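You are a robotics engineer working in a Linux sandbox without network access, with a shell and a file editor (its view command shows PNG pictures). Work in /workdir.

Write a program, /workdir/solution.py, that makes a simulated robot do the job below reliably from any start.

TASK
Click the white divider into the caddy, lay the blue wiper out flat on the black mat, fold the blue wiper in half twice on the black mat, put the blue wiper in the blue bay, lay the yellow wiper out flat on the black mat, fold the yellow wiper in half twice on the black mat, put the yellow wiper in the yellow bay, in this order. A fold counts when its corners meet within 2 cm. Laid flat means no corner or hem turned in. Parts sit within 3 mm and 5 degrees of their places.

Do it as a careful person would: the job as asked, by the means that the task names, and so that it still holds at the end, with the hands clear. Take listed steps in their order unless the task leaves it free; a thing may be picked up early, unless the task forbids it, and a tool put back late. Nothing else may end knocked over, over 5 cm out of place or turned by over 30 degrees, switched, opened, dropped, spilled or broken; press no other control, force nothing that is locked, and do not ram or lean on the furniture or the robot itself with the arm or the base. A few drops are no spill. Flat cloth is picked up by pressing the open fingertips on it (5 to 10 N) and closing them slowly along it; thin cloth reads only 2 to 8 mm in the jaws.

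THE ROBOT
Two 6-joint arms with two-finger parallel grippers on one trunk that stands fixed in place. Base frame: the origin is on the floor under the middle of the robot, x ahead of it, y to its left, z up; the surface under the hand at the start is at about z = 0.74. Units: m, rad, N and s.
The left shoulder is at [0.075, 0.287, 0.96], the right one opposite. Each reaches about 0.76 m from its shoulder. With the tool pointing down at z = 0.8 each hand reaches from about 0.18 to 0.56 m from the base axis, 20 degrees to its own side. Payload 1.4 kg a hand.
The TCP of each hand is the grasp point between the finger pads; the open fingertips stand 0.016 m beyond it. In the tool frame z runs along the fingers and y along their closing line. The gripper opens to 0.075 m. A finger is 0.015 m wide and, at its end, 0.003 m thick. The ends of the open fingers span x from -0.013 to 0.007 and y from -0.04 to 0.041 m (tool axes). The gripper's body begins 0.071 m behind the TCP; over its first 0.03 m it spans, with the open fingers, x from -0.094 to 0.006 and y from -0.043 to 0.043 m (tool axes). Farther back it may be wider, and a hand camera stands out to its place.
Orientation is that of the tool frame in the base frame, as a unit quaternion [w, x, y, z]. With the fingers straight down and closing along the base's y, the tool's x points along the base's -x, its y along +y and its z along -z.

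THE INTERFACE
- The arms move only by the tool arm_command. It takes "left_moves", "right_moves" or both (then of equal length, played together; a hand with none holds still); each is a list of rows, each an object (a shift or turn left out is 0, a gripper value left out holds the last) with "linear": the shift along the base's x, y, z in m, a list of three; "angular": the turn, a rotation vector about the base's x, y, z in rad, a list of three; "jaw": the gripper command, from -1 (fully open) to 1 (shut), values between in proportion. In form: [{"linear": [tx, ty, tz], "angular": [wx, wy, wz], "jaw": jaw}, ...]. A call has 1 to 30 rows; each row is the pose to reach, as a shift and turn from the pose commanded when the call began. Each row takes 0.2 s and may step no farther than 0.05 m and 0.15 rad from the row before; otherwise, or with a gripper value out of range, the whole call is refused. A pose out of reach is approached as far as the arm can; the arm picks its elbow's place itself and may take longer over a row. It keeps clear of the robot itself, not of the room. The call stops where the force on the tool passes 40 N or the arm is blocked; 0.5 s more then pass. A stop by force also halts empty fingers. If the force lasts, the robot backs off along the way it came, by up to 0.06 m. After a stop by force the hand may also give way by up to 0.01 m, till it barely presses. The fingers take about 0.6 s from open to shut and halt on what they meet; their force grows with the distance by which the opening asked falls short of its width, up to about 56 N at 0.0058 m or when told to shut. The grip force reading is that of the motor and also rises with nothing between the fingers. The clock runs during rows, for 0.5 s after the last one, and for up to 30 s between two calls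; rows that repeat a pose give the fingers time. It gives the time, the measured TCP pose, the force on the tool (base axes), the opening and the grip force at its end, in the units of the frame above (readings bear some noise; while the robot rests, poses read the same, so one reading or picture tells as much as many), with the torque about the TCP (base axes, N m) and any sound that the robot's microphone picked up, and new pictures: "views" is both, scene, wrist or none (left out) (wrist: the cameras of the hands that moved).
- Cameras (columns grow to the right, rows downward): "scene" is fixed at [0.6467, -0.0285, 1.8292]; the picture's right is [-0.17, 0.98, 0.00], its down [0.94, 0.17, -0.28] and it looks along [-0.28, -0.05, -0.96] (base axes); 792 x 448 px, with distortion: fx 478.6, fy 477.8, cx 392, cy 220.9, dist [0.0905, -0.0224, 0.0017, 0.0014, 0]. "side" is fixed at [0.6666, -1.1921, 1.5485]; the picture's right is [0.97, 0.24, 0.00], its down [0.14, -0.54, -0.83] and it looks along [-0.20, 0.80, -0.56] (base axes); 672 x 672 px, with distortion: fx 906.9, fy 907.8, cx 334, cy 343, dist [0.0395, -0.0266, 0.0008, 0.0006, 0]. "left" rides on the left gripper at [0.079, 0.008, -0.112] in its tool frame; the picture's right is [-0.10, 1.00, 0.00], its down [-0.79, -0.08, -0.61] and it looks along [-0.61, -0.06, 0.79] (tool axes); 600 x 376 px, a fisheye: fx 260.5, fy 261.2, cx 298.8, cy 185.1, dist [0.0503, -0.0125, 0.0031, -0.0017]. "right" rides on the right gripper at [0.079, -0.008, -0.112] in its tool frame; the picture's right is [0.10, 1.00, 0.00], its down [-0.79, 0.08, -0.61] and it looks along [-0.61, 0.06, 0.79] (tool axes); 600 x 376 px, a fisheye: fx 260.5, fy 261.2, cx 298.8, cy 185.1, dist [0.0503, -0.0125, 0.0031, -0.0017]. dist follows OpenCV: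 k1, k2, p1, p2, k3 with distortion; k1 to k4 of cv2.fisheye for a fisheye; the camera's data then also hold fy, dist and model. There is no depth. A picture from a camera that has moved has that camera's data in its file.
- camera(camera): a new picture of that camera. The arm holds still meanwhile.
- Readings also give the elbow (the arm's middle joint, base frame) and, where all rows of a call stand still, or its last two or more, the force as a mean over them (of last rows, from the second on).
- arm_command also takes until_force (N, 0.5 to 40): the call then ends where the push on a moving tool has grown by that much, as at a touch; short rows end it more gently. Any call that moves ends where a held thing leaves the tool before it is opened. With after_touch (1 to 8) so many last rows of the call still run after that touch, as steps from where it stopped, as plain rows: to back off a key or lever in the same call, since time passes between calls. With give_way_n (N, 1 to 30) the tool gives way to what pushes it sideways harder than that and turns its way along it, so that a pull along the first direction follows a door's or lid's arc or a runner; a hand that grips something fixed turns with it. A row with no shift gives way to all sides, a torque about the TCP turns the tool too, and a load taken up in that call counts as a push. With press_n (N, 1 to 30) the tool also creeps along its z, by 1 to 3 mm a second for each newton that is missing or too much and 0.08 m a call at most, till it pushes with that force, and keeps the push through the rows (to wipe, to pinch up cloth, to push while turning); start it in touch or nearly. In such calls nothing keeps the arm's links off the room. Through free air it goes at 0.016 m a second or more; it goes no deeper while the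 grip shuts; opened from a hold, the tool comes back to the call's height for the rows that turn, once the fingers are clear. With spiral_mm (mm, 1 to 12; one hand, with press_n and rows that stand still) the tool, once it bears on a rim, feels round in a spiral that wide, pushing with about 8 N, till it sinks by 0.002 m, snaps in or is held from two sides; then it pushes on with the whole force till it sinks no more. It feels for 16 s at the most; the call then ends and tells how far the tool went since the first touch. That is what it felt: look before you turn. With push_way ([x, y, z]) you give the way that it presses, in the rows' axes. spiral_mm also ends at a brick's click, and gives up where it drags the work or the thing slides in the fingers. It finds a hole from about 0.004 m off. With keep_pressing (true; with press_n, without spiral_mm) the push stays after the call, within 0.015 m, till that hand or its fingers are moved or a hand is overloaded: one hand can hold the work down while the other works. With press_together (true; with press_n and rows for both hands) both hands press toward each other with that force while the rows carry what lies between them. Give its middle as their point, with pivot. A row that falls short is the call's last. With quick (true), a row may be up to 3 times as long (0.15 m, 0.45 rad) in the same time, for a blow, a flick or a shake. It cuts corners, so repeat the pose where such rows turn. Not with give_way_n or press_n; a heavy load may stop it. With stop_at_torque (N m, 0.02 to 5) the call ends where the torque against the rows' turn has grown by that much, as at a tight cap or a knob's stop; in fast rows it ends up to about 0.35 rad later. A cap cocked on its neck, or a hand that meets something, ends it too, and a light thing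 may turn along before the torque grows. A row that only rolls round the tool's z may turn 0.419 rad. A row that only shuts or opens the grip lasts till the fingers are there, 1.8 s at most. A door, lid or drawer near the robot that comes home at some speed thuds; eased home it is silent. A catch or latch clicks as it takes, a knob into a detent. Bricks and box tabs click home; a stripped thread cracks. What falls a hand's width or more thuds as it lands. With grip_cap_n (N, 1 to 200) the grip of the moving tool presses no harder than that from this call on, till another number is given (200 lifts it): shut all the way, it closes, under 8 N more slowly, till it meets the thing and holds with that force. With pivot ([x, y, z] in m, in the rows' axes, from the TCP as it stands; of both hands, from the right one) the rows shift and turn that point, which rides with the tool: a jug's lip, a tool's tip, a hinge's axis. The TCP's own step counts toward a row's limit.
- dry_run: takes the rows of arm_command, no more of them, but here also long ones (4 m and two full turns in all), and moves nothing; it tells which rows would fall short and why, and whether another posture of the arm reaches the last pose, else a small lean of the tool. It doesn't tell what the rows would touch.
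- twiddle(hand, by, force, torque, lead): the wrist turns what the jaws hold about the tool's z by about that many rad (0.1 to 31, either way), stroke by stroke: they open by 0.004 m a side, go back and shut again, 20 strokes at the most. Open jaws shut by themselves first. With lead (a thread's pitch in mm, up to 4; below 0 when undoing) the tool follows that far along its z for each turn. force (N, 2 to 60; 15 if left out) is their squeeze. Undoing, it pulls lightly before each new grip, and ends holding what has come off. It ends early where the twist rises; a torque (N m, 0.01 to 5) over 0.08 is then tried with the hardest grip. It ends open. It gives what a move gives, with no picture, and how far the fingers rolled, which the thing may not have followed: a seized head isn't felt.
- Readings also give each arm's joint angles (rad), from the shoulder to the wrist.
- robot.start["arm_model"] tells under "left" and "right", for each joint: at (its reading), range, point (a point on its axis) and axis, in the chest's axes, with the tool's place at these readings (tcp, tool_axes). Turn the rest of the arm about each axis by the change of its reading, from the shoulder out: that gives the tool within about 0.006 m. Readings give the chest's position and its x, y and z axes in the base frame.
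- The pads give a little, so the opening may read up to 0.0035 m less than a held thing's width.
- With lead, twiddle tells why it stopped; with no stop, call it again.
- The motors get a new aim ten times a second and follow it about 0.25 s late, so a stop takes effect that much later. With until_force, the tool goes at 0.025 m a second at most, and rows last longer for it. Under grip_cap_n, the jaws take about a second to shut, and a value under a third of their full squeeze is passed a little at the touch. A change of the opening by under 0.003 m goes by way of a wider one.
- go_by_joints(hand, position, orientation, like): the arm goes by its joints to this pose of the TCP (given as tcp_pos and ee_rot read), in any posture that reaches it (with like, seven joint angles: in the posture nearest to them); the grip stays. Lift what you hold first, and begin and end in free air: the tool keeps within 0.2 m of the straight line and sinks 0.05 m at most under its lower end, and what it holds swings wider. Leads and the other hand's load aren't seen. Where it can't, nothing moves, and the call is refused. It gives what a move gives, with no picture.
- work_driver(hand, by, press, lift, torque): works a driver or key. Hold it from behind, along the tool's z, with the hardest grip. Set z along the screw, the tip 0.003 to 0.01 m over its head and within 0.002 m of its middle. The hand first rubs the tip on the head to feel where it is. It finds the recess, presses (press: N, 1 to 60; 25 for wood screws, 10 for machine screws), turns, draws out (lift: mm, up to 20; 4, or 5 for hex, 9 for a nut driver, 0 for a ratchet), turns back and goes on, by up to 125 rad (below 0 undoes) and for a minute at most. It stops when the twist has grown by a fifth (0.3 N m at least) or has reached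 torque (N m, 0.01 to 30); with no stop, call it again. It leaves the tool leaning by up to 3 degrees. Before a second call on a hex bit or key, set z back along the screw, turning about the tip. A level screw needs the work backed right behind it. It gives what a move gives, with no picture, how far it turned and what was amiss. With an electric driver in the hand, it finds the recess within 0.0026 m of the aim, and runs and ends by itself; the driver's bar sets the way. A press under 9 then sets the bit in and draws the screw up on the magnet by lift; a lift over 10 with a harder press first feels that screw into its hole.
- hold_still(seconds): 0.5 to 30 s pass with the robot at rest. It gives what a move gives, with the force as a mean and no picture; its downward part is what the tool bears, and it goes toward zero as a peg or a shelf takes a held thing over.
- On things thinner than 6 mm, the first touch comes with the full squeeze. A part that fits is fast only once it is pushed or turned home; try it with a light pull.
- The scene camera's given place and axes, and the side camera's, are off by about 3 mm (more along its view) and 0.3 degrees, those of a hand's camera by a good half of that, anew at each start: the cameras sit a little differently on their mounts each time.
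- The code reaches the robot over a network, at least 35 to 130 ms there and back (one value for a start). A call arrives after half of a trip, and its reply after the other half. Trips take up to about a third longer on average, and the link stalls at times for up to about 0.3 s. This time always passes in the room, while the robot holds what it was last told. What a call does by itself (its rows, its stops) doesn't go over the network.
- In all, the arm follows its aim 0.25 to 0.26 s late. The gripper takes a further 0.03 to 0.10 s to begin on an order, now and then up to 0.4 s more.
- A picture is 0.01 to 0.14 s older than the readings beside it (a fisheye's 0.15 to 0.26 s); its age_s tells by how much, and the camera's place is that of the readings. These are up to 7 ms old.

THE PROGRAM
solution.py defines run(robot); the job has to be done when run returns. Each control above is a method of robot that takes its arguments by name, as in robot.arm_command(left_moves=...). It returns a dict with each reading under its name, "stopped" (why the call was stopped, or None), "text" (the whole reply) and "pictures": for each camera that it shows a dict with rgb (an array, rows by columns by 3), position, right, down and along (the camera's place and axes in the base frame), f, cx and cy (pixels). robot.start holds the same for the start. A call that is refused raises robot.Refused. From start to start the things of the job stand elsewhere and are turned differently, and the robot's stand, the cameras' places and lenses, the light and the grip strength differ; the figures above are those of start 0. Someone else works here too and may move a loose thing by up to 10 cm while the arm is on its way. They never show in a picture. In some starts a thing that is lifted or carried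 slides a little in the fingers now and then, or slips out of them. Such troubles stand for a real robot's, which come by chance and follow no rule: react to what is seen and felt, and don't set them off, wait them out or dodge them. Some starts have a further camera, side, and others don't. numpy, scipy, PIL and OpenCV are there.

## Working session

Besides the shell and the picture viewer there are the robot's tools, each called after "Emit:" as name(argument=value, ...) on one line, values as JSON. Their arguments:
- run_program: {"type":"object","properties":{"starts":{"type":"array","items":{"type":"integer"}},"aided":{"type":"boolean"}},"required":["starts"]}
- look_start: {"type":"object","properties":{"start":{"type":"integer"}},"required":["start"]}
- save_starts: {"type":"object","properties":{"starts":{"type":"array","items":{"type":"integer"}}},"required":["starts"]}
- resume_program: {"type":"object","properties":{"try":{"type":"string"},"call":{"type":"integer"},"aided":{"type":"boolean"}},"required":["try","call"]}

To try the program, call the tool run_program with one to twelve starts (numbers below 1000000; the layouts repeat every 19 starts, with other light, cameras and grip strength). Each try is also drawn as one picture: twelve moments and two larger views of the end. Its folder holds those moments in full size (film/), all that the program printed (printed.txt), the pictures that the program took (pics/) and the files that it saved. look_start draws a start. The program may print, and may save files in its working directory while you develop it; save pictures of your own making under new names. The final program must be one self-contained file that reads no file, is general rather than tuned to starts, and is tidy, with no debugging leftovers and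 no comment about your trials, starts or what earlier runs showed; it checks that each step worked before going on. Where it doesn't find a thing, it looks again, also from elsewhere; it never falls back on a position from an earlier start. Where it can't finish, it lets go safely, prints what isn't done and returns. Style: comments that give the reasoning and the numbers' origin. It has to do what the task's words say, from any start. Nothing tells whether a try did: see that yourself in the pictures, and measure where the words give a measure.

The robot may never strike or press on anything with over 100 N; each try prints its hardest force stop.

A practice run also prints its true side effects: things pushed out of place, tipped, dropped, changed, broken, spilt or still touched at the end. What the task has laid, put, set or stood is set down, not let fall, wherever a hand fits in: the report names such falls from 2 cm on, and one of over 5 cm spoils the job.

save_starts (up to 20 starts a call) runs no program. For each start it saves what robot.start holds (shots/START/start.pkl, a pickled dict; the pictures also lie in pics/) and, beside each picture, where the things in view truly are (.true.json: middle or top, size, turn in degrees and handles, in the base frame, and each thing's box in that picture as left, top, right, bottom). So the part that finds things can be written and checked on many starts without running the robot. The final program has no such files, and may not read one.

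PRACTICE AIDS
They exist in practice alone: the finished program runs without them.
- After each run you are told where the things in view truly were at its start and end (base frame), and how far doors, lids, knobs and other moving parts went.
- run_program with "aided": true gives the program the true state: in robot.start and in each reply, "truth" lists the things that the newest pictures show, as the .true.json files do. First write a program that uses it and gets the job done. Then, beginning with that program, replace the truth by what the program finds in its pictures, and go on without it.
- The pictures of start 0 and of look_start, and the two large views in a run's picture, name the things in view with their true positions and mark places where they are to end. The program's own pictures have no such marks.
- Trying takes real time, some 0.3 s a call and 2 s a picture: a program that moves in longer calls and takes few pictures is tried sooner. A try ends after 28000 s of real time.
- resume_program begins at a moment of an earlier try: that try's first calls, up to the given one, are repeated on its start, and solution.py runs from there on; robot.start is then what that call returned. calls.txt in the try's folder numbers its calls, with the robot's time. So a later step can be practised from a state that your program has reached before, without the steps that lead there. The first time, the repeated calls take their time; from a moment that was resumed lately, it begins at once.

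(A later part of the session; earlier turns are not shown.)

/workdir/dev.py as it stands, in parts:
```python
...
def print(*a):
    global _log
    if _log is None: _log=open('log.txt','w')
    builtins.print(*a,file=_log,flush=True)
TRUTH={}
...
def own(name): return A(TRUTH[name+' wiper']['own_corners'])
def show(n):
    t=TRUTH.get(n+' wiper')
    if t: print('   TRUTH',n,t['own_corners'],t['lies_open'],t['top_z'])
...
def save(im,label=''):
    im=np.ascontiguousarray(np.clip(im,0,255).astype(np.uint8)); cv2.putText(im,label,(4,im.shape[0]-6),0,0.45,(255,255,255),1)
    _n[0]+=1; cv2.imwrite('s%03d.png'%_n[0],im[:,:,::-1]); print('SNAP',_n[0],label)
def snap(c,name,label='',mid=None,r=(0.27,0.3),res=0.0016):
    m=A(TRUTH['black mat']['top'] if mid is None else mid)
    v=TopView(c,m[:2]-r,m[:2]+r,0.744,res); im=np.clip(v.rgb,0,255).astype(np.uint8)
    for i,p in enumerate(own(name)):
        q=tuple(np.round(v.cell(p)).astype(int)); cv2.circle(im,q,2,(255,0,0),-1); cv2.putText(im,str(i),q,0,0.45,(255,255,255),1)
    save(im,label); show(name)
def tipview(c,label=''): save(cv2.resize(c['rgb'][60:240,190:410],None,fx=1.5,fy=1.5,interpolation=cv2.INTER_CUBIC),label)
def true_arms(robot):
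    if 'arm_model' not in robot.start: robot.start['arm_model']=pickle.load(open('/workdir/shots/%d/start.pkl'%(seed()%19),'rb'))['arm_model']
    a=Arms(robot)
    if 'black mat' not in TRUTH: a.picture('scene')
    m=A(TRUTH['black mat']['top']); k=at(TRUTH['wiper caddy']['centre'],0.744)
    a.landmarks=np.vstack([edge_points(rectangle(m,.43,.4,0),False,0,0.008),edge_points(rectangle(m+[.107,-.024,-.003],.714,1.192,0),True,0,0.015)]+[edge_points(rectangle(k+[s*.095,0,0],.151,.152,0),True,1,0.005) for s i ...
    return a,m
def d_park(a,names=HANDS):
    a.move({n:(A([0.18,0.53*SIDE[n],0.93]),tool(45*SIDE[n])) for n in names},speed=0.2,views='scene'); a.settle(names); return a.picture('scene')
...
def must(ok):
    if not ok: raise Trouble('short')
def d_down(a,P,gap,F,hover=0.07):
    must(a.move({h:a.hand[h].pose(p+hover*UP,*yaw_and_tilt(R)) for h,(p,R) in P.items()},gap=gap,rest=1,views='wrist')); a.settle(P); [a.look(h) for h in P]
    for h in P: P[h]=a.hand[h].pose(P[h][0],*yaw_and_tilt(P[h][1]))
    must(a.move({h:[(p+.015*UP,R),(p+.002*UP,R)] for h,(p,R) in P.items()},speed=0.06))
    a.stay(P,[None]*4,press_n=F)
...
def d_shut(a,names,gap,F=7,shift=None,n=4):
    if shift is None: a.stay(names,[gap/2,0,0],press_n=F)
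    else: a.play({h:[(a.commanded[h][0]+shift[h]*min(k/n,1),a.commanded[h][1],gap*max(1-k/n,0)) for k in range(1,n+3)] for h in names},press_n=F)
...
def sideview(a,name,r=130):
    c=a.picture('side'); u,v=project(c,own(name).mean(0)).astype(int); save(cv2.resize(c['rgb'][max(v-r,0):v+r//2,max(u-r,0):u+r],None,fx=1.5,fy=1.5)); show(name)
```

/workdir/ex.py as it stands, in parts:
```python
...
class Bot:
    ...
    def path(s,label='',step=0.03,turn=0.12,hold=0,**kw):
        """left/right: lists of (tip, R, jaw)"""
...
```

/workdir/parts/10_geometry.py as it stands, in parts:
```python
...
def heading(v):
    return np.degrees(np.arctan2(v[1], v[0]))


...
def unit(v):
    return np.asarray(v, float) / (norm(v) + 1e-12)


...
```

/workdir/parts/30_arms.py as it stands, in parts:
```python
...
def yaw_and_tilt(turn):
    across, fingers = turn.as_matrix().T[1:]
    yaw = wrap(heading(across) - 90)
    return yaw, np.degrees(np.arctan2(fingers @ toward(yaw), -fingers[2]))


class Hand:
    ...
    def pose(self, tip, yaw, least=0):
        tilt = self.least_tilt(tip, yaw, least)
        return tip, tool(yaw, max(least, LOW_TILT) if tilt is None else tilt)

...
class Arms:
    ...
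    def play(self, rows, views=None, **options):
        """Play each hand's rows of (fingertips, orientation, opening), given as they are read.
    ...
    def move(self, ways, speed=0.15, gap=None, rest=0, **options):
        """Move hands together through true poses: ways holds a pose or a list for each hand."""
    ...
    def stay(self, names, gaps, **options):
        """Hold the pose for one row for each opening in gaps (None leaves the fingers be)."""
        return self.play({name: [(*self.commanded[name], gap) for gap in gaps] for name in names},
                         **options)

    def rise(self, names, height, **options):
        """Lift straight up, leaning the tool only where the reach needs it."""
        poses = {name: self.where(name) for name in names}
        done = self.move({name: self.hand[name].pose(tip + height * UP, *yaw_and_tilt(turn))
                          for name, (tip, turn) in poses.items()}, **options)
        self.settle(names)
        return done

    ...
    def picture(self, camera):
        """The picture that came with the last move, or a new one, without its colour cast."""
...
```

View /workdir/tmp/a.png

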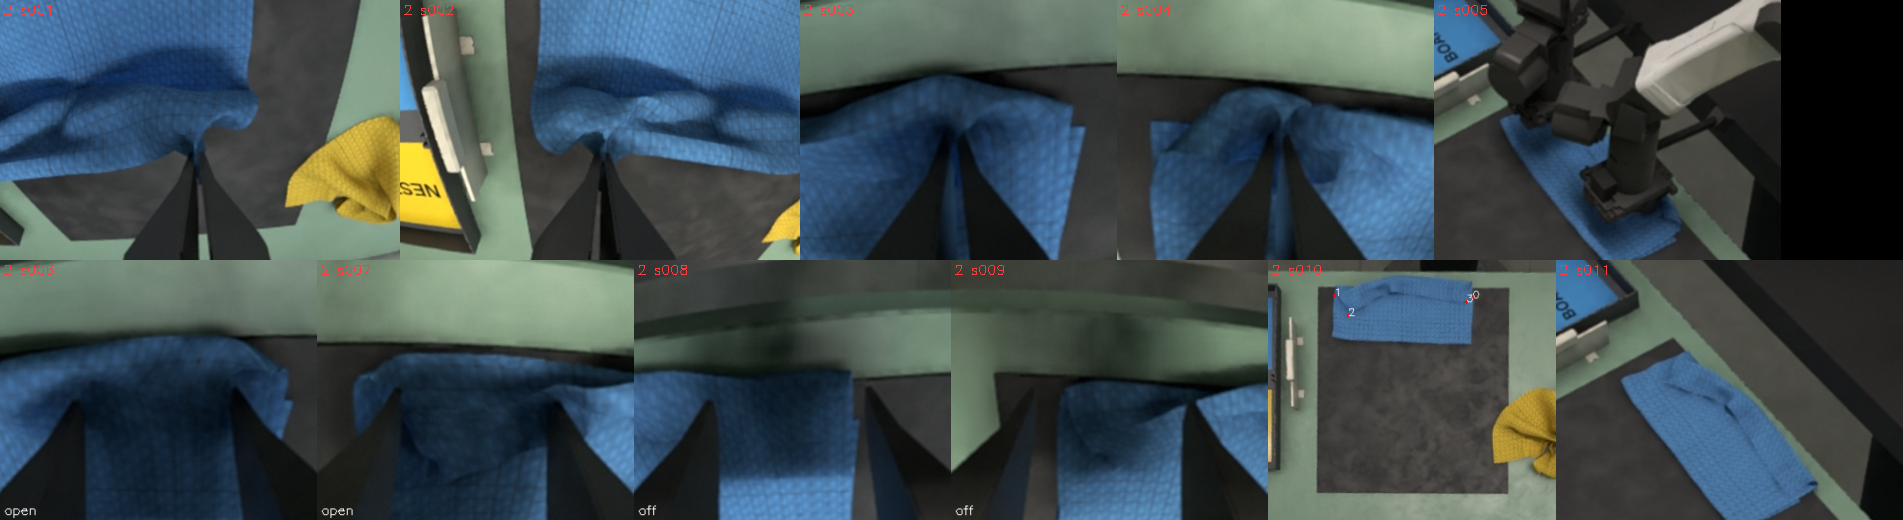

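```bash
cd /workdir; cat >> dev.py <<'E'
def d_frame(name):
    C=own(name); C=C[np.argsort([heading(p-C.mean(0)) for p in C])]
    u=unit(at(C[1]+C[2]-C[0]-C[3],0)); return C,u,np.cross(UP,u),at(C.mean(0),0.744)
def d_laydown(a,E,way,L,name,pics=True,clear=0.02,drag=0.02,zend=0.004):
    """E: hand -> end pose on the surface"""
    def seq(*ws): return {h:[a.hand[h].pose(p-way*s+UP*z,*yaw_and_tilt(R)) for s,z in ws] for h,(p,R) in E.items()}
    must(a.move(seq((L+drag,L+clear)),speed=0.08,rest=4,views='wrist' if pics else None))
    if pics: [save(a.picture(h)['rgb'][:260,150:450]) for h in E]; sideview(a,name)
    must(a.move(seq((L+drag-0.02,L-0.01),(drag,0.012),(0,zend)),speed=0.07,views='wrist' if pics else None))
    if pics: [save(a.picture(h)['rgb'][:260,100:500]) for h in E]; show(name)
E
cat > solution.py <<'E'
import sys; sys.path.insert(0,'/workdir')
from dev import *
@guard
def run(robot):
    a,m=true_arms(robot); name='blue'
    c=a.picture('scene'); gap=0.04
    C,u,v,mid=d_frame(name)
    P={h:a.hand[h].pose(mid+SIDE[h]*v*(0.1425-0.02),heading(u)-90*SIDE[h],15) for h in HANDS}
    d_down(a,P,gap,7); d_shut(a,HANDS,gap); print('TEST gaps',a.gap('left'),a.gap('right'))
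    a.rise(HANDS,0.145,speed=0.08)
    d_laydown(a,{h:(p-u*0.06,R) for h,(p,R) in P.items()},-u,0.125,name)
    a.stay(HANDS,[0.035],views='wrist'); [tipview(a.picture(h),'open') for h in HANDS]
    a.rise(HANDS,0.07,speed=0.08); snap(d_park(a),name); sideview(a,name)
    C=own(name); h='right'; p=at(C.mean(0)+u*0.06,0.744); P={h:a.hand[h].pose(p,heading(u))}; gap=0.045
    d_down(a,P,gap,7); d_shut(a,P,gap); print('TEST gaps',a.gap(h)); tipview(a.picture(h))
    a.rise(P,0.145,speed=0.08)
    d_laydown(a,{h:(p-v*0.06,P[h][1])},-v,0.125,name)
    a.stay(P,[0.035],views='wrist'); tipview(a.picture(h),'open')
    a.rise(P,0.07,speed=0.08); snap(d_park(a),name); sideview(a,name)
E
```

```text
(no output)
```

Emit:
resume_program(try="013_start2", call=46, aided=true)

```text
start 2: the program ran to its end; ended at 194 s after 25 calls; force stops 0; side effects: none; picture: runs/016_start2/film.png
truly, at the start (base frame, m): white divider middle [0.424, -0.333, 0.771], turned 2.0 degrees; blue wiper middle [0.321, 0.248, 0.762], its own corners [[0.276, 0.338, 0.741], [0.282, 0.236, 0.741], [0.331, 0.142, 0.741], [0.39, 0.315, 0.743]], 30% lying open; black mat top [0.47, -0.09, 0.743], turned -90.0 degrees; blue bay top [0.356, -0.46, 0.744], turned -90.0 degrees; yellow wiper middle [0.576, 0.195, 0.758], its own corners [[0.566, 0.26, 0.741], [0.625, 0.181, 0.741], [0.621, 0.081, 0.744], [0.458, 0.233, 0.741]], 33% lying open; yellow bay top [0.544, -0.46, 0.744], turned -90.0 degrees; wiper caddy middle [0.45, -0.46, 0.758], turned -90.0 degrees
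truly, at the end (base frame, m): white divider middle [0.424, -0.333, 0.771], turned 2.0 degrees; blue wiper middle [0.413, -0.117, 0.746], its own corners [[0.465, 0.029, 0.744], [0.478, -0.253, 0.744], [0.481, -0.261, 0.749], [0.492, 0.016, 0.744]], 51% lying open; black mat top [0.47, -0.09, 0.743], turned -90.0 degrees; blue bay top [0.356, -0.46, 0.744], turned -90.0 degrees; yellow wiper middle [0.576, 0.195, 0.758], its own corners [[0.566, 0.26, 0.741], [0.625, 0.181, 0.741], [0.621, 0.081, 0.744], [0.458, 0.233, 0.741]], 33% lying open; yellow bay top [0.544, -0.46, 0.744], turned -90.0 degrees; wiper caddy middle [0.45, -0.46, 0.758], turned -90.0 degrees; folded blue t-shirt middle [0.452, 0.801, 0.769], turned -89.0 degrees; folded blue t-shirt middle [0.46, 0.792, 0.749], turned -91.0 degrees
```

```bash
/workdir/lg 016 260
```

```text
13:24:01
TEST gaps 0.0026 0.0025
   TRUTH blue [[0.478, 0.027, 0.764], [0.488, -0.256, 0.758], [0.497, -0.258, 0.756], [0.51, 0.019, 0.761]] 0.09 0.903
   TRUTH blue [[0.456, 0.034, 0.744], [0.478, -0.253, 0.744], [0.482, -0.26, 0.748], [0.483, 0.024, 0.744]] 0.5 0.763
   TRUTH blue [[0.465, 0.029, 0.744], [0.478, -0.253, 0.744], [0.481, -0.261, 0.749], [0.492, 0.016, 0.744]] 0.51 0.769
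   TRUTH blue [[0.465, 0.029, 0.744], [0.478, -0.253, 0.744], [0.481, -0.261, 0.749], [0.492, 0.016, 0.744]] 0.51 0.769
TEST gaps 0.0
   TRUTH blue [[0.465, 0.029, 0.744], [0.478, -0.253, 0.744], [0.481, -0.261, 0.749], [0.492, 0.016, 0.744]] 0.51 0.769
   TRUTH blue [[0.465, 0.029, 0.744], [0.478, -0.253, 0.744], [0.481, -0.261, 0.749], [0.492, 0.016, 0.744]] 0.51 0.769
   TRUTH blue [[0.465, 0.029, 0.744], [0.478, -0.253, 0.744], [0.481, -0.261, 0.749], [0.492, 0.016, 0.744]] 0.51 0.769
   TRUTH blue [[0.465, 0.029, 0.744], [0.478, -0.253, 0.744], [0.481, -0.261, 0.749], [0.492, 0.016, 0.744]] 0.51 0.769
71 194.4 s camera
```

View /workdir/tmp/a.png

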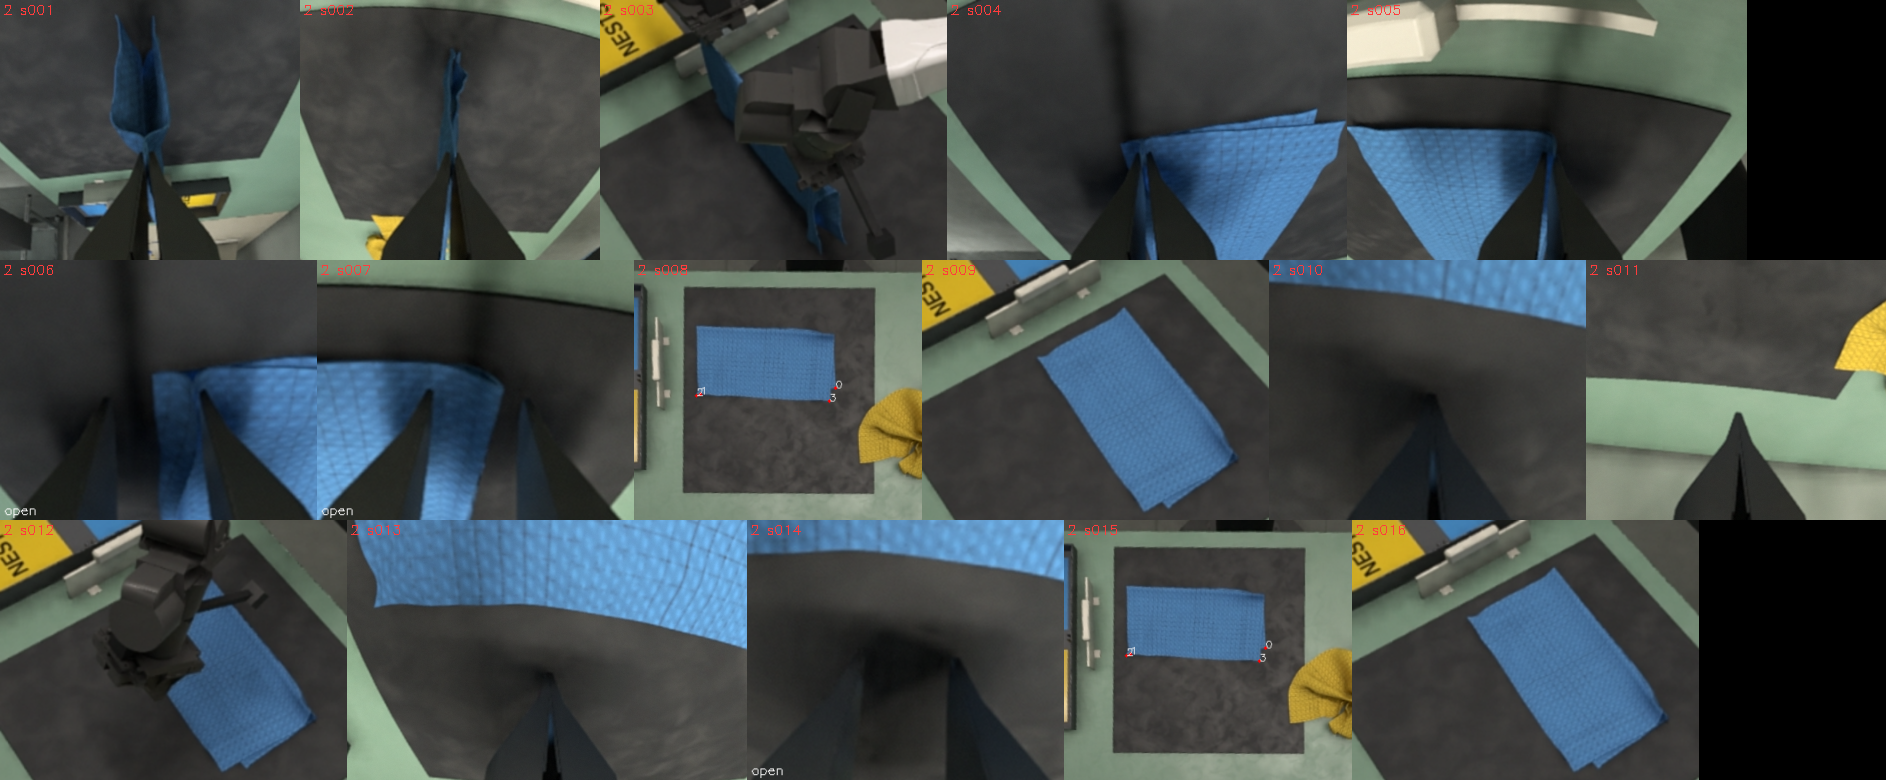

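```bash
cd /workdir; sed -i 's/(0.1425-0.02)/(0.1425-0.012)/; s/C.mean(0)+u\*0.06/C.mean(0)-u*0.06/' solution.py
```

```text
(no output)
```

Emit:
resume_program(try="013_start2", call=46, aided=true)

```text
start 2: the program ran to its end; ended at 194 s after 25 calls; force stops 0; side effects: none; picture: runs/017_start2/film.png
truly, at the start (base frame, m): white divider middle [0.424, -0.333, 0.771], turned 2.0 degrees; blue wiper middle [0.321, 0.248, 0.762], its own corners [[0.276, 0.338, 0.741], [0.282, 0.236, 0.741], [0.331, 0.142, 0.741], [0.39, 0.315, 0.743]], 30% lying open; black mat top [0.47, -0.09, 0.743], turned -90.0 degrees; blue bay top [0.356, -0.46, 0.744], turned -90.0 degrees; yellow wiper middle [0.576, 0.195, 0.758], its own corners [[0.566, 0.26, 0.741], [0.625, 0.181, 0.741], [0.621, 0.081, 0.744], [0.458, 0.233, 0.741]], 33% lying open; yellow bay top [0.544, -0.46, 0.744], turned -90.0 degrees; wiper caddy middle [0.45, -0.46, 0.758], turned -90.0 degrees
truly, at the end (base frame, m): white divider middle [0.424, -0.333, 0.771], turned 2.0 degrees; blue wiper middle [0.419, -0.109, 0.757], its own corners [[0.443, 0.016, 0.744], [0.373, -0.169, 0.744], [0.486, -0.066, 0.748], [0.46, -0.06, 0.749]], 26% lying open; black mat top [0.47, -0.09, 0.743], turned -90.0 degrees; blue bay top [0.356, -0.46, 0.744], turned -90.0 degrees; yellow wiper middle [0.576, 0.195, 0.758], its own corners [[0.566, 0.26, 0.741], [0.625, 0.181, 0.741], [0.621, 0.081, 0.744], [0.458, 0.233, 0.741]], 33% lying open; yellow bay top [0.544, -0.46, 0.744], turned -90.0 degrees; wiper caddy middle [0.45, -0.46, 0.758], turned -90.0 degrees; folded blue t-shirt middle [0.452, 0.801, 0.769], turned -89.0 degrees; folded blue t-shirt middle [0.46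, 0.792, 0.749], turned -91.0 degrees
```

```bash
/workdir/lg 017 260
```

```text
13:25:37
TEST gaps 0.0027 0.0022
   TRUTH blue [[0.478, 0.014, 0.758], [0.476, -0.265, 0.78], [0.487, -0.258, 0.754], [0.509, 0.02, 0.76]] 0.09 0.901
   TRUTH blue [[0.482, 0.018, 0.744], [0.435, -0.262, 0.744], [0.478, -0.262, 0.747], [0.485, 0.023, 0.746]] 0.48 0.764
   TRUTH blue [[0.491, 0.015, 0.744], [0.46, -0.267, 0.744], [0.489, -0.259, 0.747], [0.494, 0.02, 0.746]] 0.5 0.758
   TRUTH blue [[0.491, 0.015, 0.744], [0.46, -0.267, 0.744], [0.489, -0.259, 0.747], [0.494, 0.02, 0.746]] 0.5 0.758
TEST gaps 0.0033
   TRUTH blue [[0.461, 0.014, 0.744], [0.375, -0.167, 0.744], [0.517, -0.04, 0.782], [0.475, -0.027, 0.769]] 0.22 0.91
   TRUTH blue [[0.44, 0.015, 0.744], [0.374, -0.17, 0.744], [0.486, -0.066, 0.755], [0.46, -0.061, 0.755]] 0.25 0.791
   TRUTH blue [[0.443, 0.016, 0.744], [0.373, -0.169, 0.744], [0.486, -0.066, 0.748], [0.46, -0.06, 0.749]] 0.26 0.791
   TRUTH blue [[0.443, 0.016, 0.744], [0.373, -0.169, 0.744], [0.486, -0.066, 0.748], [0.46, -0.06, 0.749]] 0.26 0.791
71 194.1 s camera
```

View /workdir/tmp/a.png

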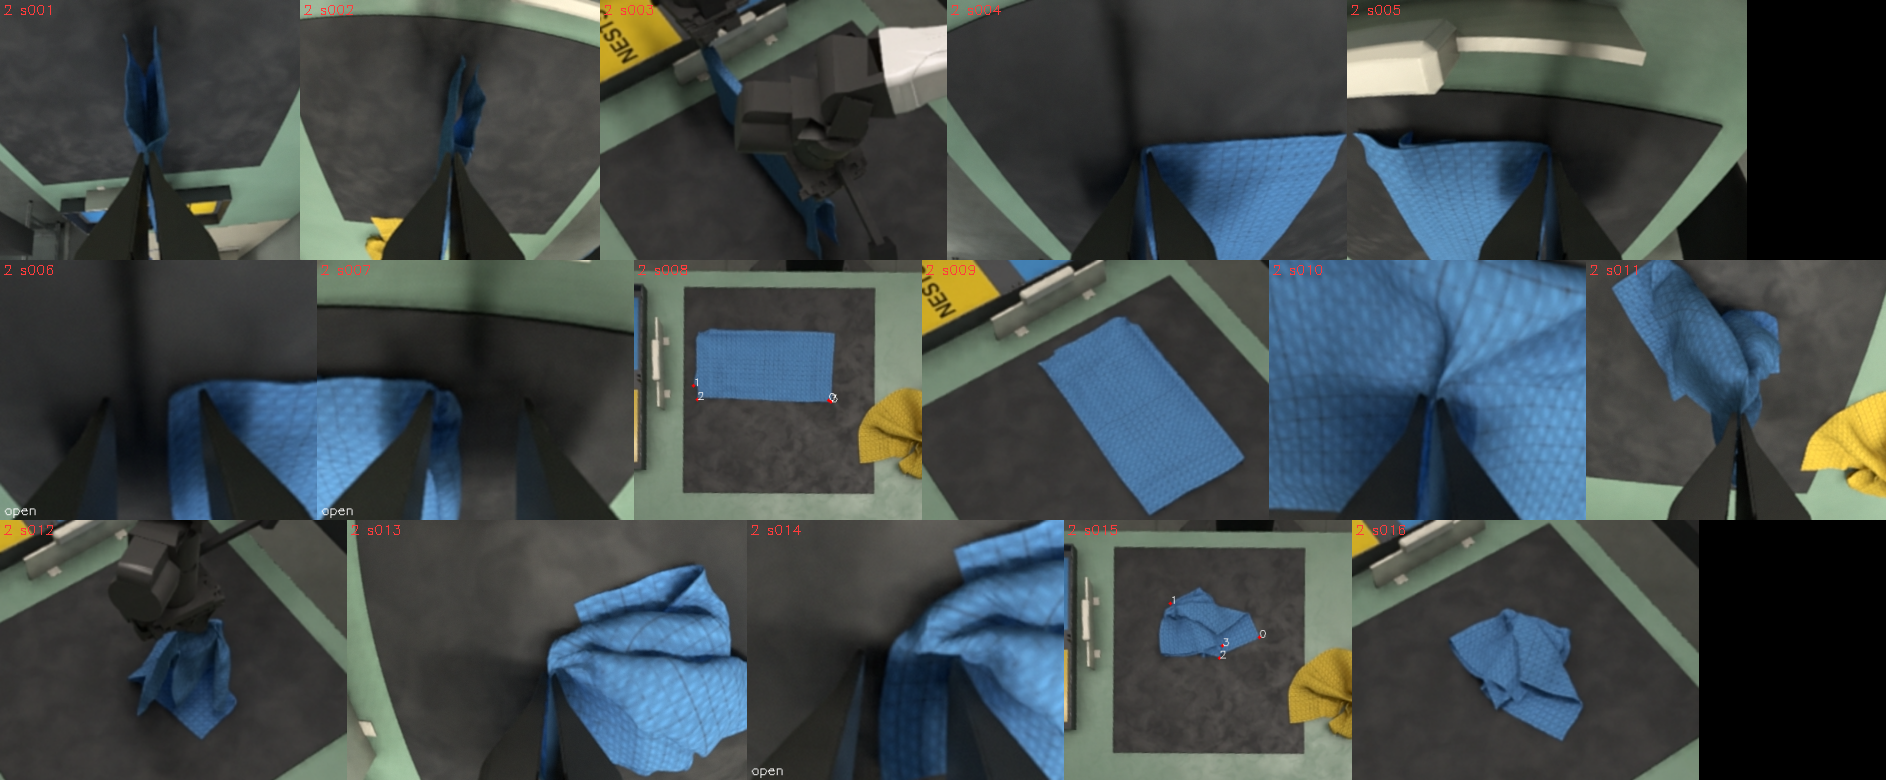

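```bash
cd /workdir; grep -n "d_park" runs/017_start2/log.txt | cut -c1-40; cat > solution.py <<'E'
import sys; sys.path.insert(0,'/workdir')
from dev import *
@guard
def run(robot):
    a,m=true_arms(robot); name='blue'
    c=a.picture('scene'); h='right'
    for back,gap,F in [(0.07,0.07,20),(0.07,0.07,2),(0.07,0.07,7),(0.11,0.07,7),(0.015,0.07,7)]:
        C=own(name); v=unit(at(C[3]-C[2],0)); u=np.cross(v,UP)
        p=at((C[2]+C[3])/2-u*back,0.746); P={h:a.hand[h].pose(p,heading(u))}
        d_down(a,P,gap,F); a.stay(P,[None]*3,press_n=F); a.stay(P,[gap*2/3,gap/3,0,0],press_n=F,views='wrist'); save(a.picture(h)['rgb'][:260,150:450],'%g %g %.1f'%(back,F,a.gap(h)*1e3))
        print('TEST',back,gap,F,'gap',a.gap(h),'moved',((own(name)-C)@v*1e3).round())
        a.stay(P,[gap/2,gap+0.002],press_n=F); a.rise(P,0.07); snap(d_park(a),name)
E
```

```text
22:#11 d_park t165(+4.6) | l [0.1727, 0.
45:#24 d_park t194(+2.8) | l [0.173, 0.5
```

Emit:
resume_program(try="017_start2", call=58, aided=true)

```text
start 2: the program ran to its end; ended at 271 s after 41 calls; force stops 0; side effects: none; picture: runs/018_start2/film.png
truly, at the start (base frame, m): white divider middle [0.424, -0.333, 0.771], turned 2.0 degrees; blue wiper middle [0.321, 0.248, 0.762], its own corners [[0.276, 0.338, 0.741], [0.282, 0.236, 0.741], [0.331, 0.142, 0.741], [0.39, 0.315, 0.743]], 30% lying open; black mat top [0.47, -0.09, 0.743], turned -90.0 degrees; blue bay top [0.356, -0.46, 0.744], turned -90.0 degrees; yellow wiper middle [0.576, 0.195, 0.758], its own corners [[0.566, 0.26, 0.741], [0.625, 0.181, 0.741], [0.621, 0.081, 0.744], [0.458, 0.233, 0.741]], 33% lying open; yellow bay top [0.544, -0.46, 0.744], turned -90.0 degrees; wiper caddy middle [0.45, -0.46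, 0.758], turned -90.0 degrees
truly, at the end (base frame, m): white divider middle [0.424, -0.333, 0.771], turned 2.0 degrees; blue wiper middle [0.409, -0.123, 0.747], its own corners [[0.485, 0.006, 0.744], [0.458, -0.27, 0.744], [0.488, -0.248, 0.747], [0.486, 0.009, 0.746]], 50% lying open; black mat top [0.47, -0.09, 0.743], turned -90.0 degrees; blue bay top [0.356, -0.46, 0.744], turned -90.0 degrees; yellow wiper middle [0.576, 0.195, 0.758], its own corners [[0.566, 0.26, 0.741], [0.625, 0.181, 0.741], [0.621, 0.081, 0.744], [0.458, 0.233, 0.741]], 33% lying open; yellow bay top [0.544, -0.46, 0.744], turned -90.0 degrees; wiper caddy middle [0.45, -0.46, 0.758], turned -90.0 degrees; folded blue t-shirt middle [0.452, 0.801, 0.769], turned -89.0 degrees; folded blue t-shirt middle [0.46, 0.792, 0.749], turned -91.0 degrees
```

```bash
/workdir/lg 018 260
```

```text
13:29:00
TEST 0.07 0.07 20 gap 0.0061 moved [-26.  24.  32. -30.]
   TRUTH blue [[0.491, 0.017, 0.744], [0.462, -0.26, 0.744], [0.489, -0.247, 0.748], [0.493, 0.019, 0.746]] 0.5 0.759
TEST 0.07 0.07 2 gap 0.0036 moved [-19.  23.  30. -23.]
   TRUTH blue [[0.492, 0.009, 0.744], [0.462, -0.266, 0.744], [0.49, -0.249, 0.747], [0.495, 0.007, 0.745]] 0.5 0.759
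TEST 0.07 0.07 7 gap 0.004 moved [-21.  27.  46. -19.]
   TRUTH blue [[0.492, 0.006, 0.744], [0.461, -0.266, 0.744], [0.494, -0.239, 0.747], [0.494, 0.007, 0.745]] 0.49 0.76
TEST 0.11 0.07 7 gap 0.0028 moved [-8. 17. 15. -8.]
   TRUTH blue [[0.487, 0.008, 0.744], [0.46, -0.265, 0.744], [0.492, -0.239, 0.747], [0.488, 0.009, 0.746]] 0.49 0.763
TEST 0.015 0.07 7 gap 0.0033 moved [-36.  33.  35. -36.]
   TRUTH blue [[0.485, 0.006, 0.744], [0.458, -0.27, 0.744], [0.488, -0.248, 0.747], [0.486, 0.009, 0.746]] 0.5 0.765
99 270.8 s arm_command
```

View /workdir/tmp/a.png

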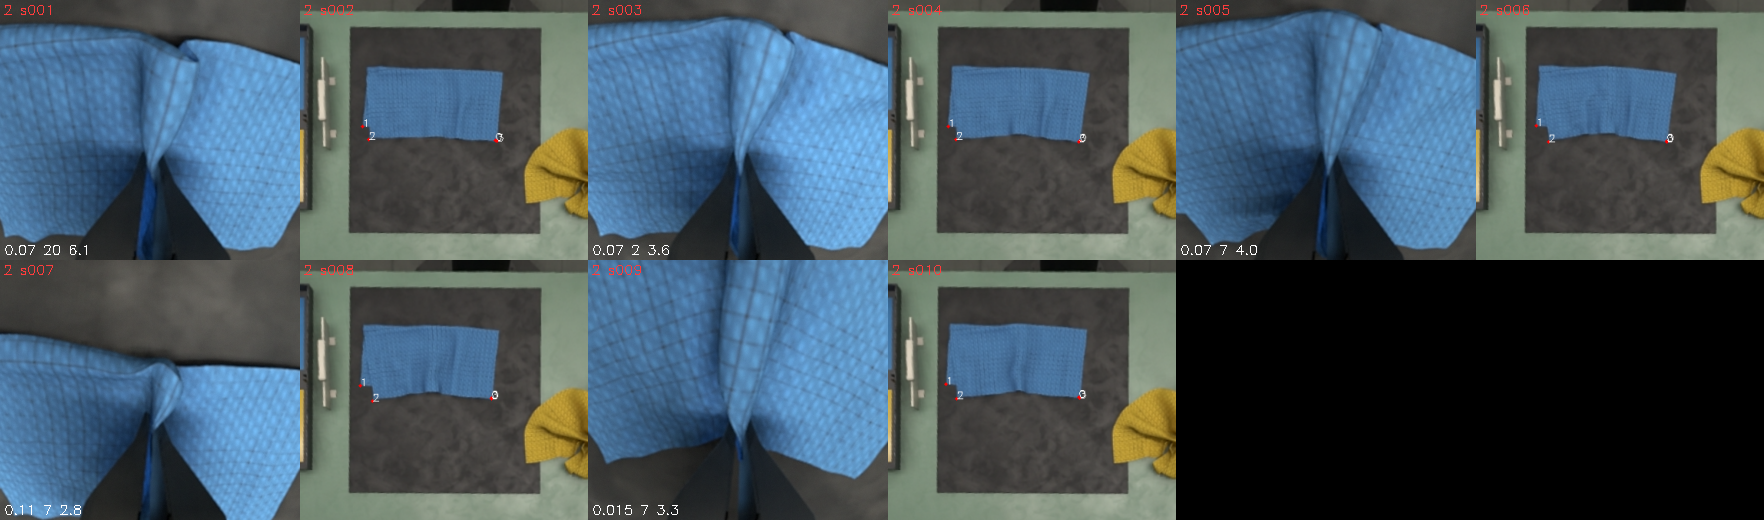

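```bash
cd /workdir; cat > solution.py <<'E'
import sys; sys.path.insert(0,'/workdir')
from dev import *
@guard
def run(robot):
    a,m=true_arms(robot); name='blue'
    c=a.picture('scene'); h='right'; back,gap,F=0.07,0.074,10
    C=own(name); v=unit(at(C[3]-C[2],0)); u=np.cross(v,UP)
    p=at((C[2]+C[3])/2-u*back,0.746); P={h:a.hand[h].pose(p,heading(u))}
    d_down(a,P,gap,F); a.stay(P,[gap*2/3,gap/3,0,0],press_n=F,views='wrist'); save(a.picture(h)['rgb'][:260,150:450],'%g %g %.1f'%(back,F,a.gap(h)*1e3))
    print('TEST',back,gap,F,'gap',a.gap(h),'moved',((own(name)-C)@v*1e3).round())
    a.rise(P,0.13,speed=0.08)
    d_laydown(a,{h:(p-v*0.06,P[h][1])},-v,0.11,name)
    a.stay(P,[0.05],views='wrist'); tipview(a.picture(h),'open')
    a.rise(P,0.07,speed=0.08); snap(d_park(a),name); sideview(a,name)
    C=own(name); p=at(TRUTH['blue wiper']['centre'],0.75); P={h:a.hand[h].pose(p,heading(u))}
    d_down(a,P,gap,F); a.stay(P,[gap*2/3,gap/3,0,0],press_n=F,views='wrist'); save(a.picture(h)['rgb'][:260,150:450],'%g %g %.1f'%(back,F,a.gap(h)*1e3))
    print('TEST',back,gap,F,'gap',a.gap(h),'moved',((own(name)-C)@v*1e3).round())
    a.rise(P,0.07,speed=0.08,views='wrist'); save(a.picture(h)['rgb'][:260,150:450]); sideview(a,name)
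    a.move({h:(p+0.002*UP,P[h][1])},speed=0.06); a.stay(P,[None]*3+[0.04,gap],press_n=5)
    a.rise(P,0.07,speed=0.08); snap(d_park(a),name); sideview(a,name)
E
```

```text
(no output)
```

Emit:
resume_program(try="017_start2", call=58, aided=true)

```text
start 2: the program ran to its end; ended at 216 s after 24 calls; force stops 0; side effects: none; picture: runs/019_start2/film.png
truly, at the start (base frame, m): white divider middle [0.424, -0.333, 0.771], turned 2.0 degrees; blue wiper middle [0.321, 0.248, 0.762], its own corners [[0.276, 0.338, 0.741], [0.282, 0.236, 0.741], [0.331, 0.142, 0.741], [0.39, 0.315, 0.743]], 30% lying open; black mat top [0.47, -0.09, 0.743], turned -90.0 degrees; blue bay top [0.356, -0.46, 0.744], turned -90.0 degrees; yellow wiper middle [0.576, 0.195, 0.758], its own corners [[0.566, 0.26, 0.741], [0.625, 0.181, 0.741], [0.621, 0.081, 0.744], [0.458, 0.233, 0.741]], 33% lying open; yellow bay top [0.544, -0.46, 0.744], turned -90.0 degrees; wiper caddy middle [0.45, -0.46, 0.758], turned -90.0 degrees
truly, at the end (base frame, m): white divider middle [0.424, -0.333, 0.771], turned 2.0 degrees; blue wiper middle [0.418, -0.121, 0.756], its own corners [[0.475, -0.088, 0.744], [0.468, -0.094, 0.744], [0.488, -0.075, 0.744], [0.489, -0.069, 0.748]], 19% lying open; black mat top [0.47, -0.09, 0.743], turned -90.0 degrees; blue bay top [0.356, -0.46, 0.744], turned -90.0 degrees; yellow wiper middle [0.576, 0.195, 0.758], its own corners [[0.566, 0.26, 0.741], [0.625, 0.181, 0.741], [0.621, 0.081, 0.744], [0.458, 0.233, 0.741]], 33% lying open; yellow bay top [0.544, -0.46, 0.744], turned -90.0 degrees; wiper caddy middle [0.45, -0.46, 0.758], turned -90.0 degrees; folded blue t-shirt middle [0.452, 0.801, 0.769], turned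 -89.0 degrees; folded blue t-shirt middle [0.46, 0.792, 0.749], turned -91.0 degrees
```

```bash
/workdir/lg 019 260 'TRUTH|>>|TEST|d_park'
```

```text
13:30:40
TEST 0.07 0.074 10 gap 0.0054 moved [-19.  18.  27. -31.]
   TRUTH blue [[0.482, -0.045, 0.746], [0.471, -0.042, 0.747], [0.499, -0.063, 0.77], [0.495, -0.038, 0.765]] 0.09 0.906
   TRUTH blue [[0.477, -0.043, 0.744], [0.468, -0.046, 0.744], [0.503, -0.077, 0.745], [0.491, -0.06, 0.746]] 0.25 0.781
#12 d_park t194(+2.8) | l [0.1773, 0.5261, 0.9471] F[-0.8, -2.6, -1.6] gap 34.4 g0 | r [0.1817, -0.5226, 0.9534] F[-0.9, 3.0, -1.1] gap 50.0 g0
   TRUTH blue [[0.477, -0.042, 0.744], [0.468, -0.046, 0.744], [0.504, -0.077, 0.744], [0.492, -0.059, 0.744]] 0.27 0.779
   TRUTH blue [[0.477, -0.042, 0.744], [0.468, -0.046, 0.744], [0.504, -0.077, 0.744], [0.492, -0.059, 0.744]] 0.27 0.779
TEST 0.07 0.074 10 gap 0.0085 moved [-20. -20.  -8.  -9.]
   TRUTH blue [[0.478, -0.104, 0.765], [0.472, -0.105, 0.767], [0.497, -0.105, 0.773], [0.489, -0.094, 0.784]] 0.11 0.835
#23 d_park t216(+3.0) | l [0.1782, 0.5274, 0.9464] F[-0.7, -1.0, -0.1] gap 34.4 g0 | r [0.1791, -0.518, 0.9518] F[-0.8, 2.8, -0.7] gap 74.4 g0
   TRUTH blue [[0.475, -0.088, 0.744], [0.468, -0.094, 0.744], [0.488, -0.075, 0.744], [0.489, -0.069, 0.748]] 0.19 0.781
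   TRUTH blue [[0.475, -0.088, 0.744], [0.468, -0.094, 0.744], [0.488, -0.075, 0.744], [0.489, -0.069, 0.748]] 0.19 0.781
82 216.1 s camera
```

View /workdir/tmp/a.png

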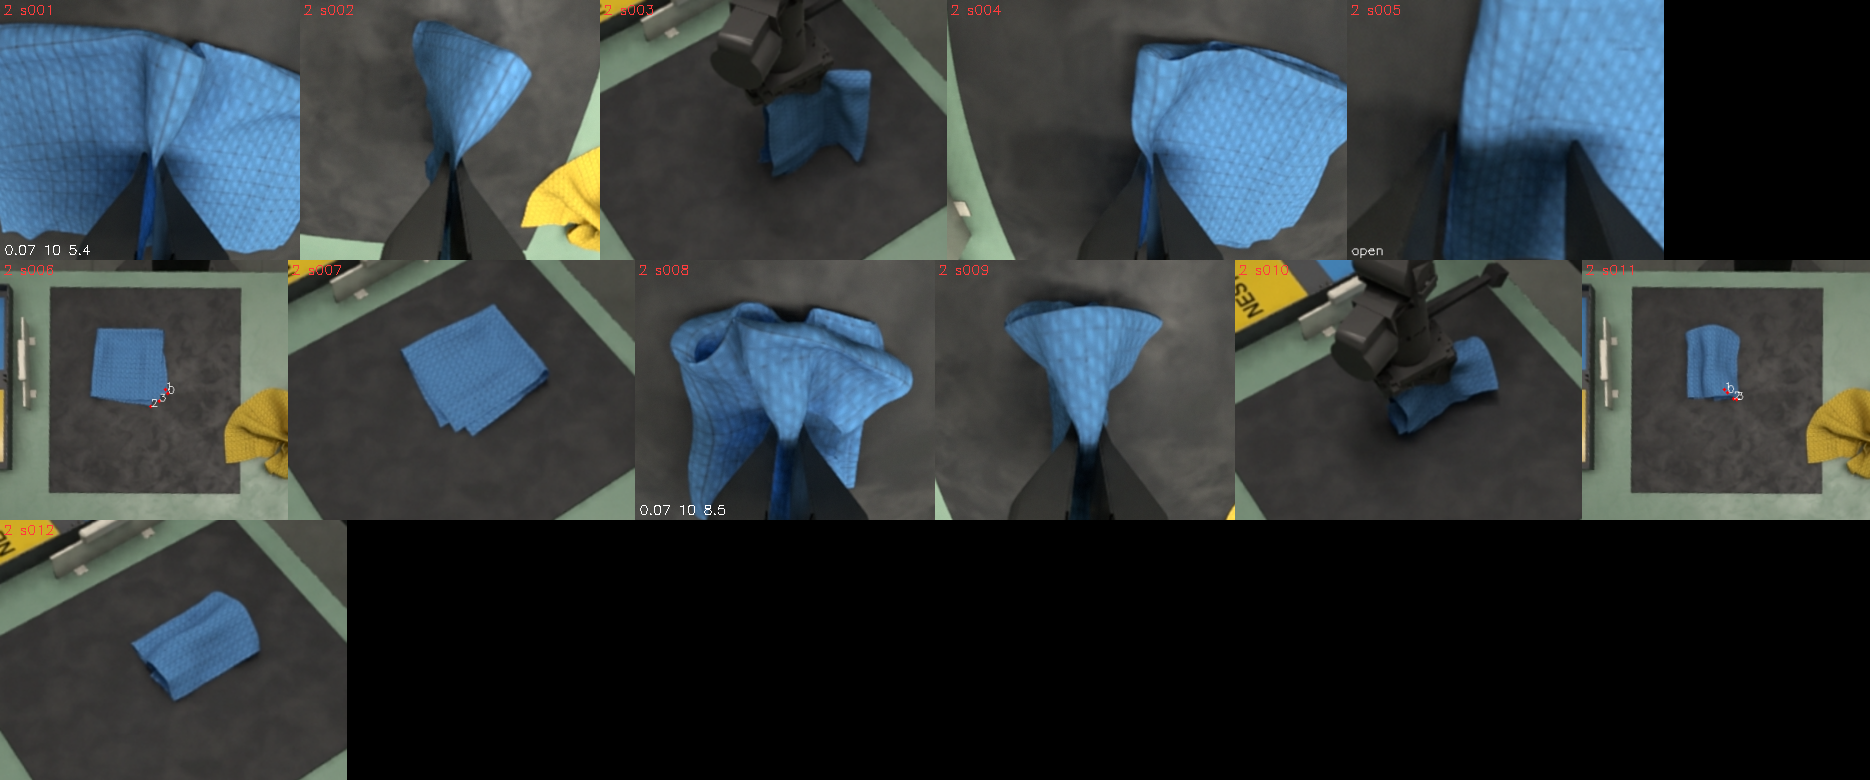

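```bash
cd /workdir; ls runs/016_start2/pics/*.png | tr '\n' ' ' | sed 's#runs/016_start2/pics/##g'; python3 - <<'E'
import cv2,glob,numpy as np
rows=[]
for r in('016','017'):
    f=sorted(glob.glob(f'runs/{r}_start2/pics/*_left.png'))[1:2]+sorted(glob.glob(f'runs/{r}_start2/pics/*_right.png'))[1:2]
    for x in f:
        im=cv2.imread(x)[5:185,245:355]; im=np.clip(im*1.7,0,255).astype(np.uint8); rows.append(cv2.resize(im,None,fx=4,fy=4,interpolation=cv2.INTER_CUBIC))
cv2.imwrite('tmp/a.png',np.hstack(rows))
E
```

```text
069_scene.png 070_left.png 070_right.png 077_left.png 077_right.png 078_side.png 079_left.png 079_right.png 081_left.png 081_right.png 083_scene.png 084_side.png 085_right.png 090_right.png 092_right.png 093_side.png 094_right.png 095_right.png 098_scene.png 099_side.png 
```

View /workdir/tmp/a.png

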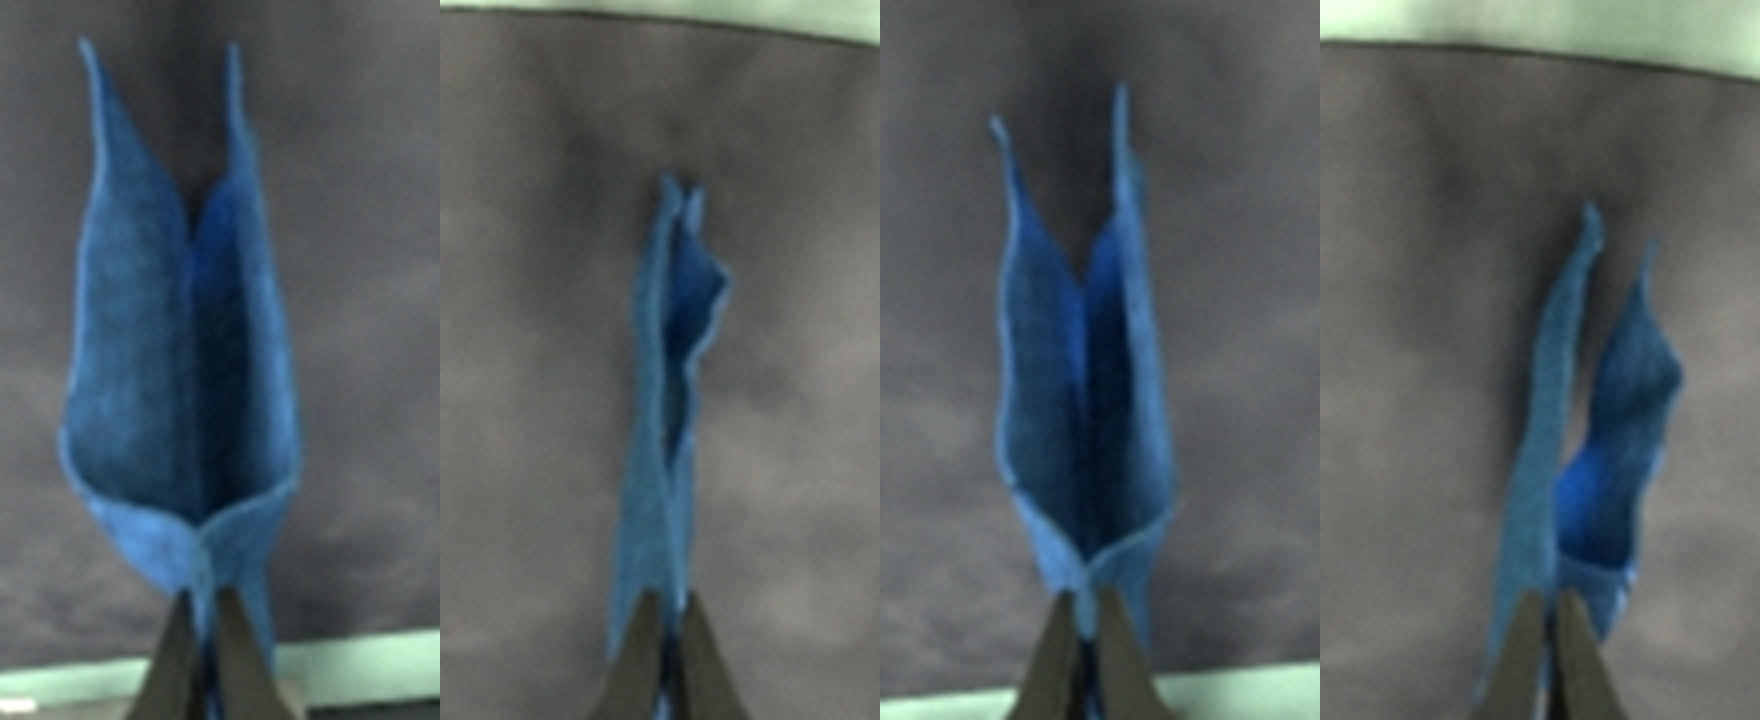

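```bash
cd /workdir; cat > solution.py <<'E'
import sys; sys.path.insert(0,'/workdir')
from dev import *
@guard
def run(robot):
    a,m=true_arms(robot); name='blue'
    c=a.picture('scene'); gap=0.04
    C,u,v,mid=d_frame(name)
    P={h:a.hand[h].pose(mid+SIDE[h]*v*(0.1425-0.015),heading(u)-90*SIDE[h],15) for h in HANDS}
    def see(l): save(np.hstack([a.picture(h)['rgb'][5:215,245:355]*1.5 for h in HANDS]),l); print('TEST',l,a.gap('left'),a.gap('right'),a.reply['left_grasp_force'],a.reply['right_grasp_force'],own(name)[[0,3,1,2],2])
    d_down(a,P,gap,7); a.stay(HANDS,[0.025],press_n=7,views='wrist'); see('25'); a.stay(HANDS,[0.012],press_n=7,views='wrist'); see('12')
    a.stay(HANDS,[0.003,0.003],press_n=7,views='wrist'); see('3')
    a.rise(HANDS,0.155,speed=0.08,rest=3,views='wrist'); see('up')
    def go(dy,dz=0,t=15): return {h:a.hand[h].pose(p+UP*(0.155+dz)+SIDE[h]*v*dy,heading(u)-90*SIDE[h],t) for h,(p,R) in P.items()}
    a.move(go(-0.012),rest=3,views='wrist'); see('slack')
    a.move(go(0.006),rest=3,views='wrist'); see('taut')
    a.move(go(0),rest=3,views='wrist'); see('back')
    a.play({h:[(a.commanded[h][0]+UP*z,a.commanded[h][1],None) for z in(0.08,0,0.08,0,0,0,0,0)] for h in HANDS},quick=True,views='wrist'); see('shake')
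    d_laydown(a,{h:(p-u*0.06,R) for h,(p,R) in P.items()},-u,0.125,name,pics=False)
    a.stay(HANDS,[0.035]); a.rise(HANDS,0.07,speed=0.08); snap(d_park(a),name)
E
```

```text
(no output)
```

Emit:
resume_program(try="013_start2", call=46, aided=true)

```text
start 2: the program ran to its end; ended at 169 s after 16 calls; force stops 0; side effects: none; picture: runs/020_start2/film.png
truly, at the start (base frame, m): white divider middle [0.424, -0.333, 0.771], turned 2.0 degrees; blue wiper middle [0.321, 0.248, 0.762], its own corners [[0.276, 0.338, 0.741], [0.282, 0.236, 0.741], [0.331, 0.142, 0.741], [0.39, 0.315, 0.743]], 30% lying open; black mat top [0.47, -0.09, 0.743], turned -90.0 degrees; blue bay top [0.356, -0.46, 0.744], turned -90.0 degrees; yellow wiper middle [0.576, 0.195, 0.758], its own corners [[0.566, 0.26, 0.741], [0.625, 0.181, 0.741], [0.621, 0.081, 0.744], [0.458, 0.233, 0.741]], 33% lying open; yellow bay top [0.544, -0.46, 0.744], turned -90.0 degrees; wiper caddy middle [0.45, -0.46, 0.758], turned -90.0 degrees
truly, at the end (base frame, m): white divider middle [0.424, -0.333, 0.771], turned 2.0 degrees; blue wiper middle [0.422, -0.122, 0.746], its own corners [[0.491, 0.021, 0.744], [0.484, -0.261, 0.744], [0.486, -0.265, 0.749], [0.493, 0.017, 0.745]], 50% lying open; black mat top [0.47, -0.09, 0.743], turned -90.0 degrees; blue bay top [0.356, -0.46, 0.744], turned -90.0 degrees; yellow wiper middle [0.576, 0.195, 0.758], its own corners [[0.566, 0.26, 0.741], [0.625, 0.181, 0.741], [0.621, 0.081, 0.744], [0.458, 0.233, 0.741]], 33% lying open; yellow bay top [0.544, -0.46, 0.744], turned -90.0 degrees; wiper caddy middle [0.45, -0.46, 0.758], turned -90.0 degrees; folded blue t-shirt middle [0.452, 0.801, 0.769],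 turned -89.0 degrees; folded blue t-shirt middle [0.46, 0.792, 0.749], turned -91.0 degrees
```

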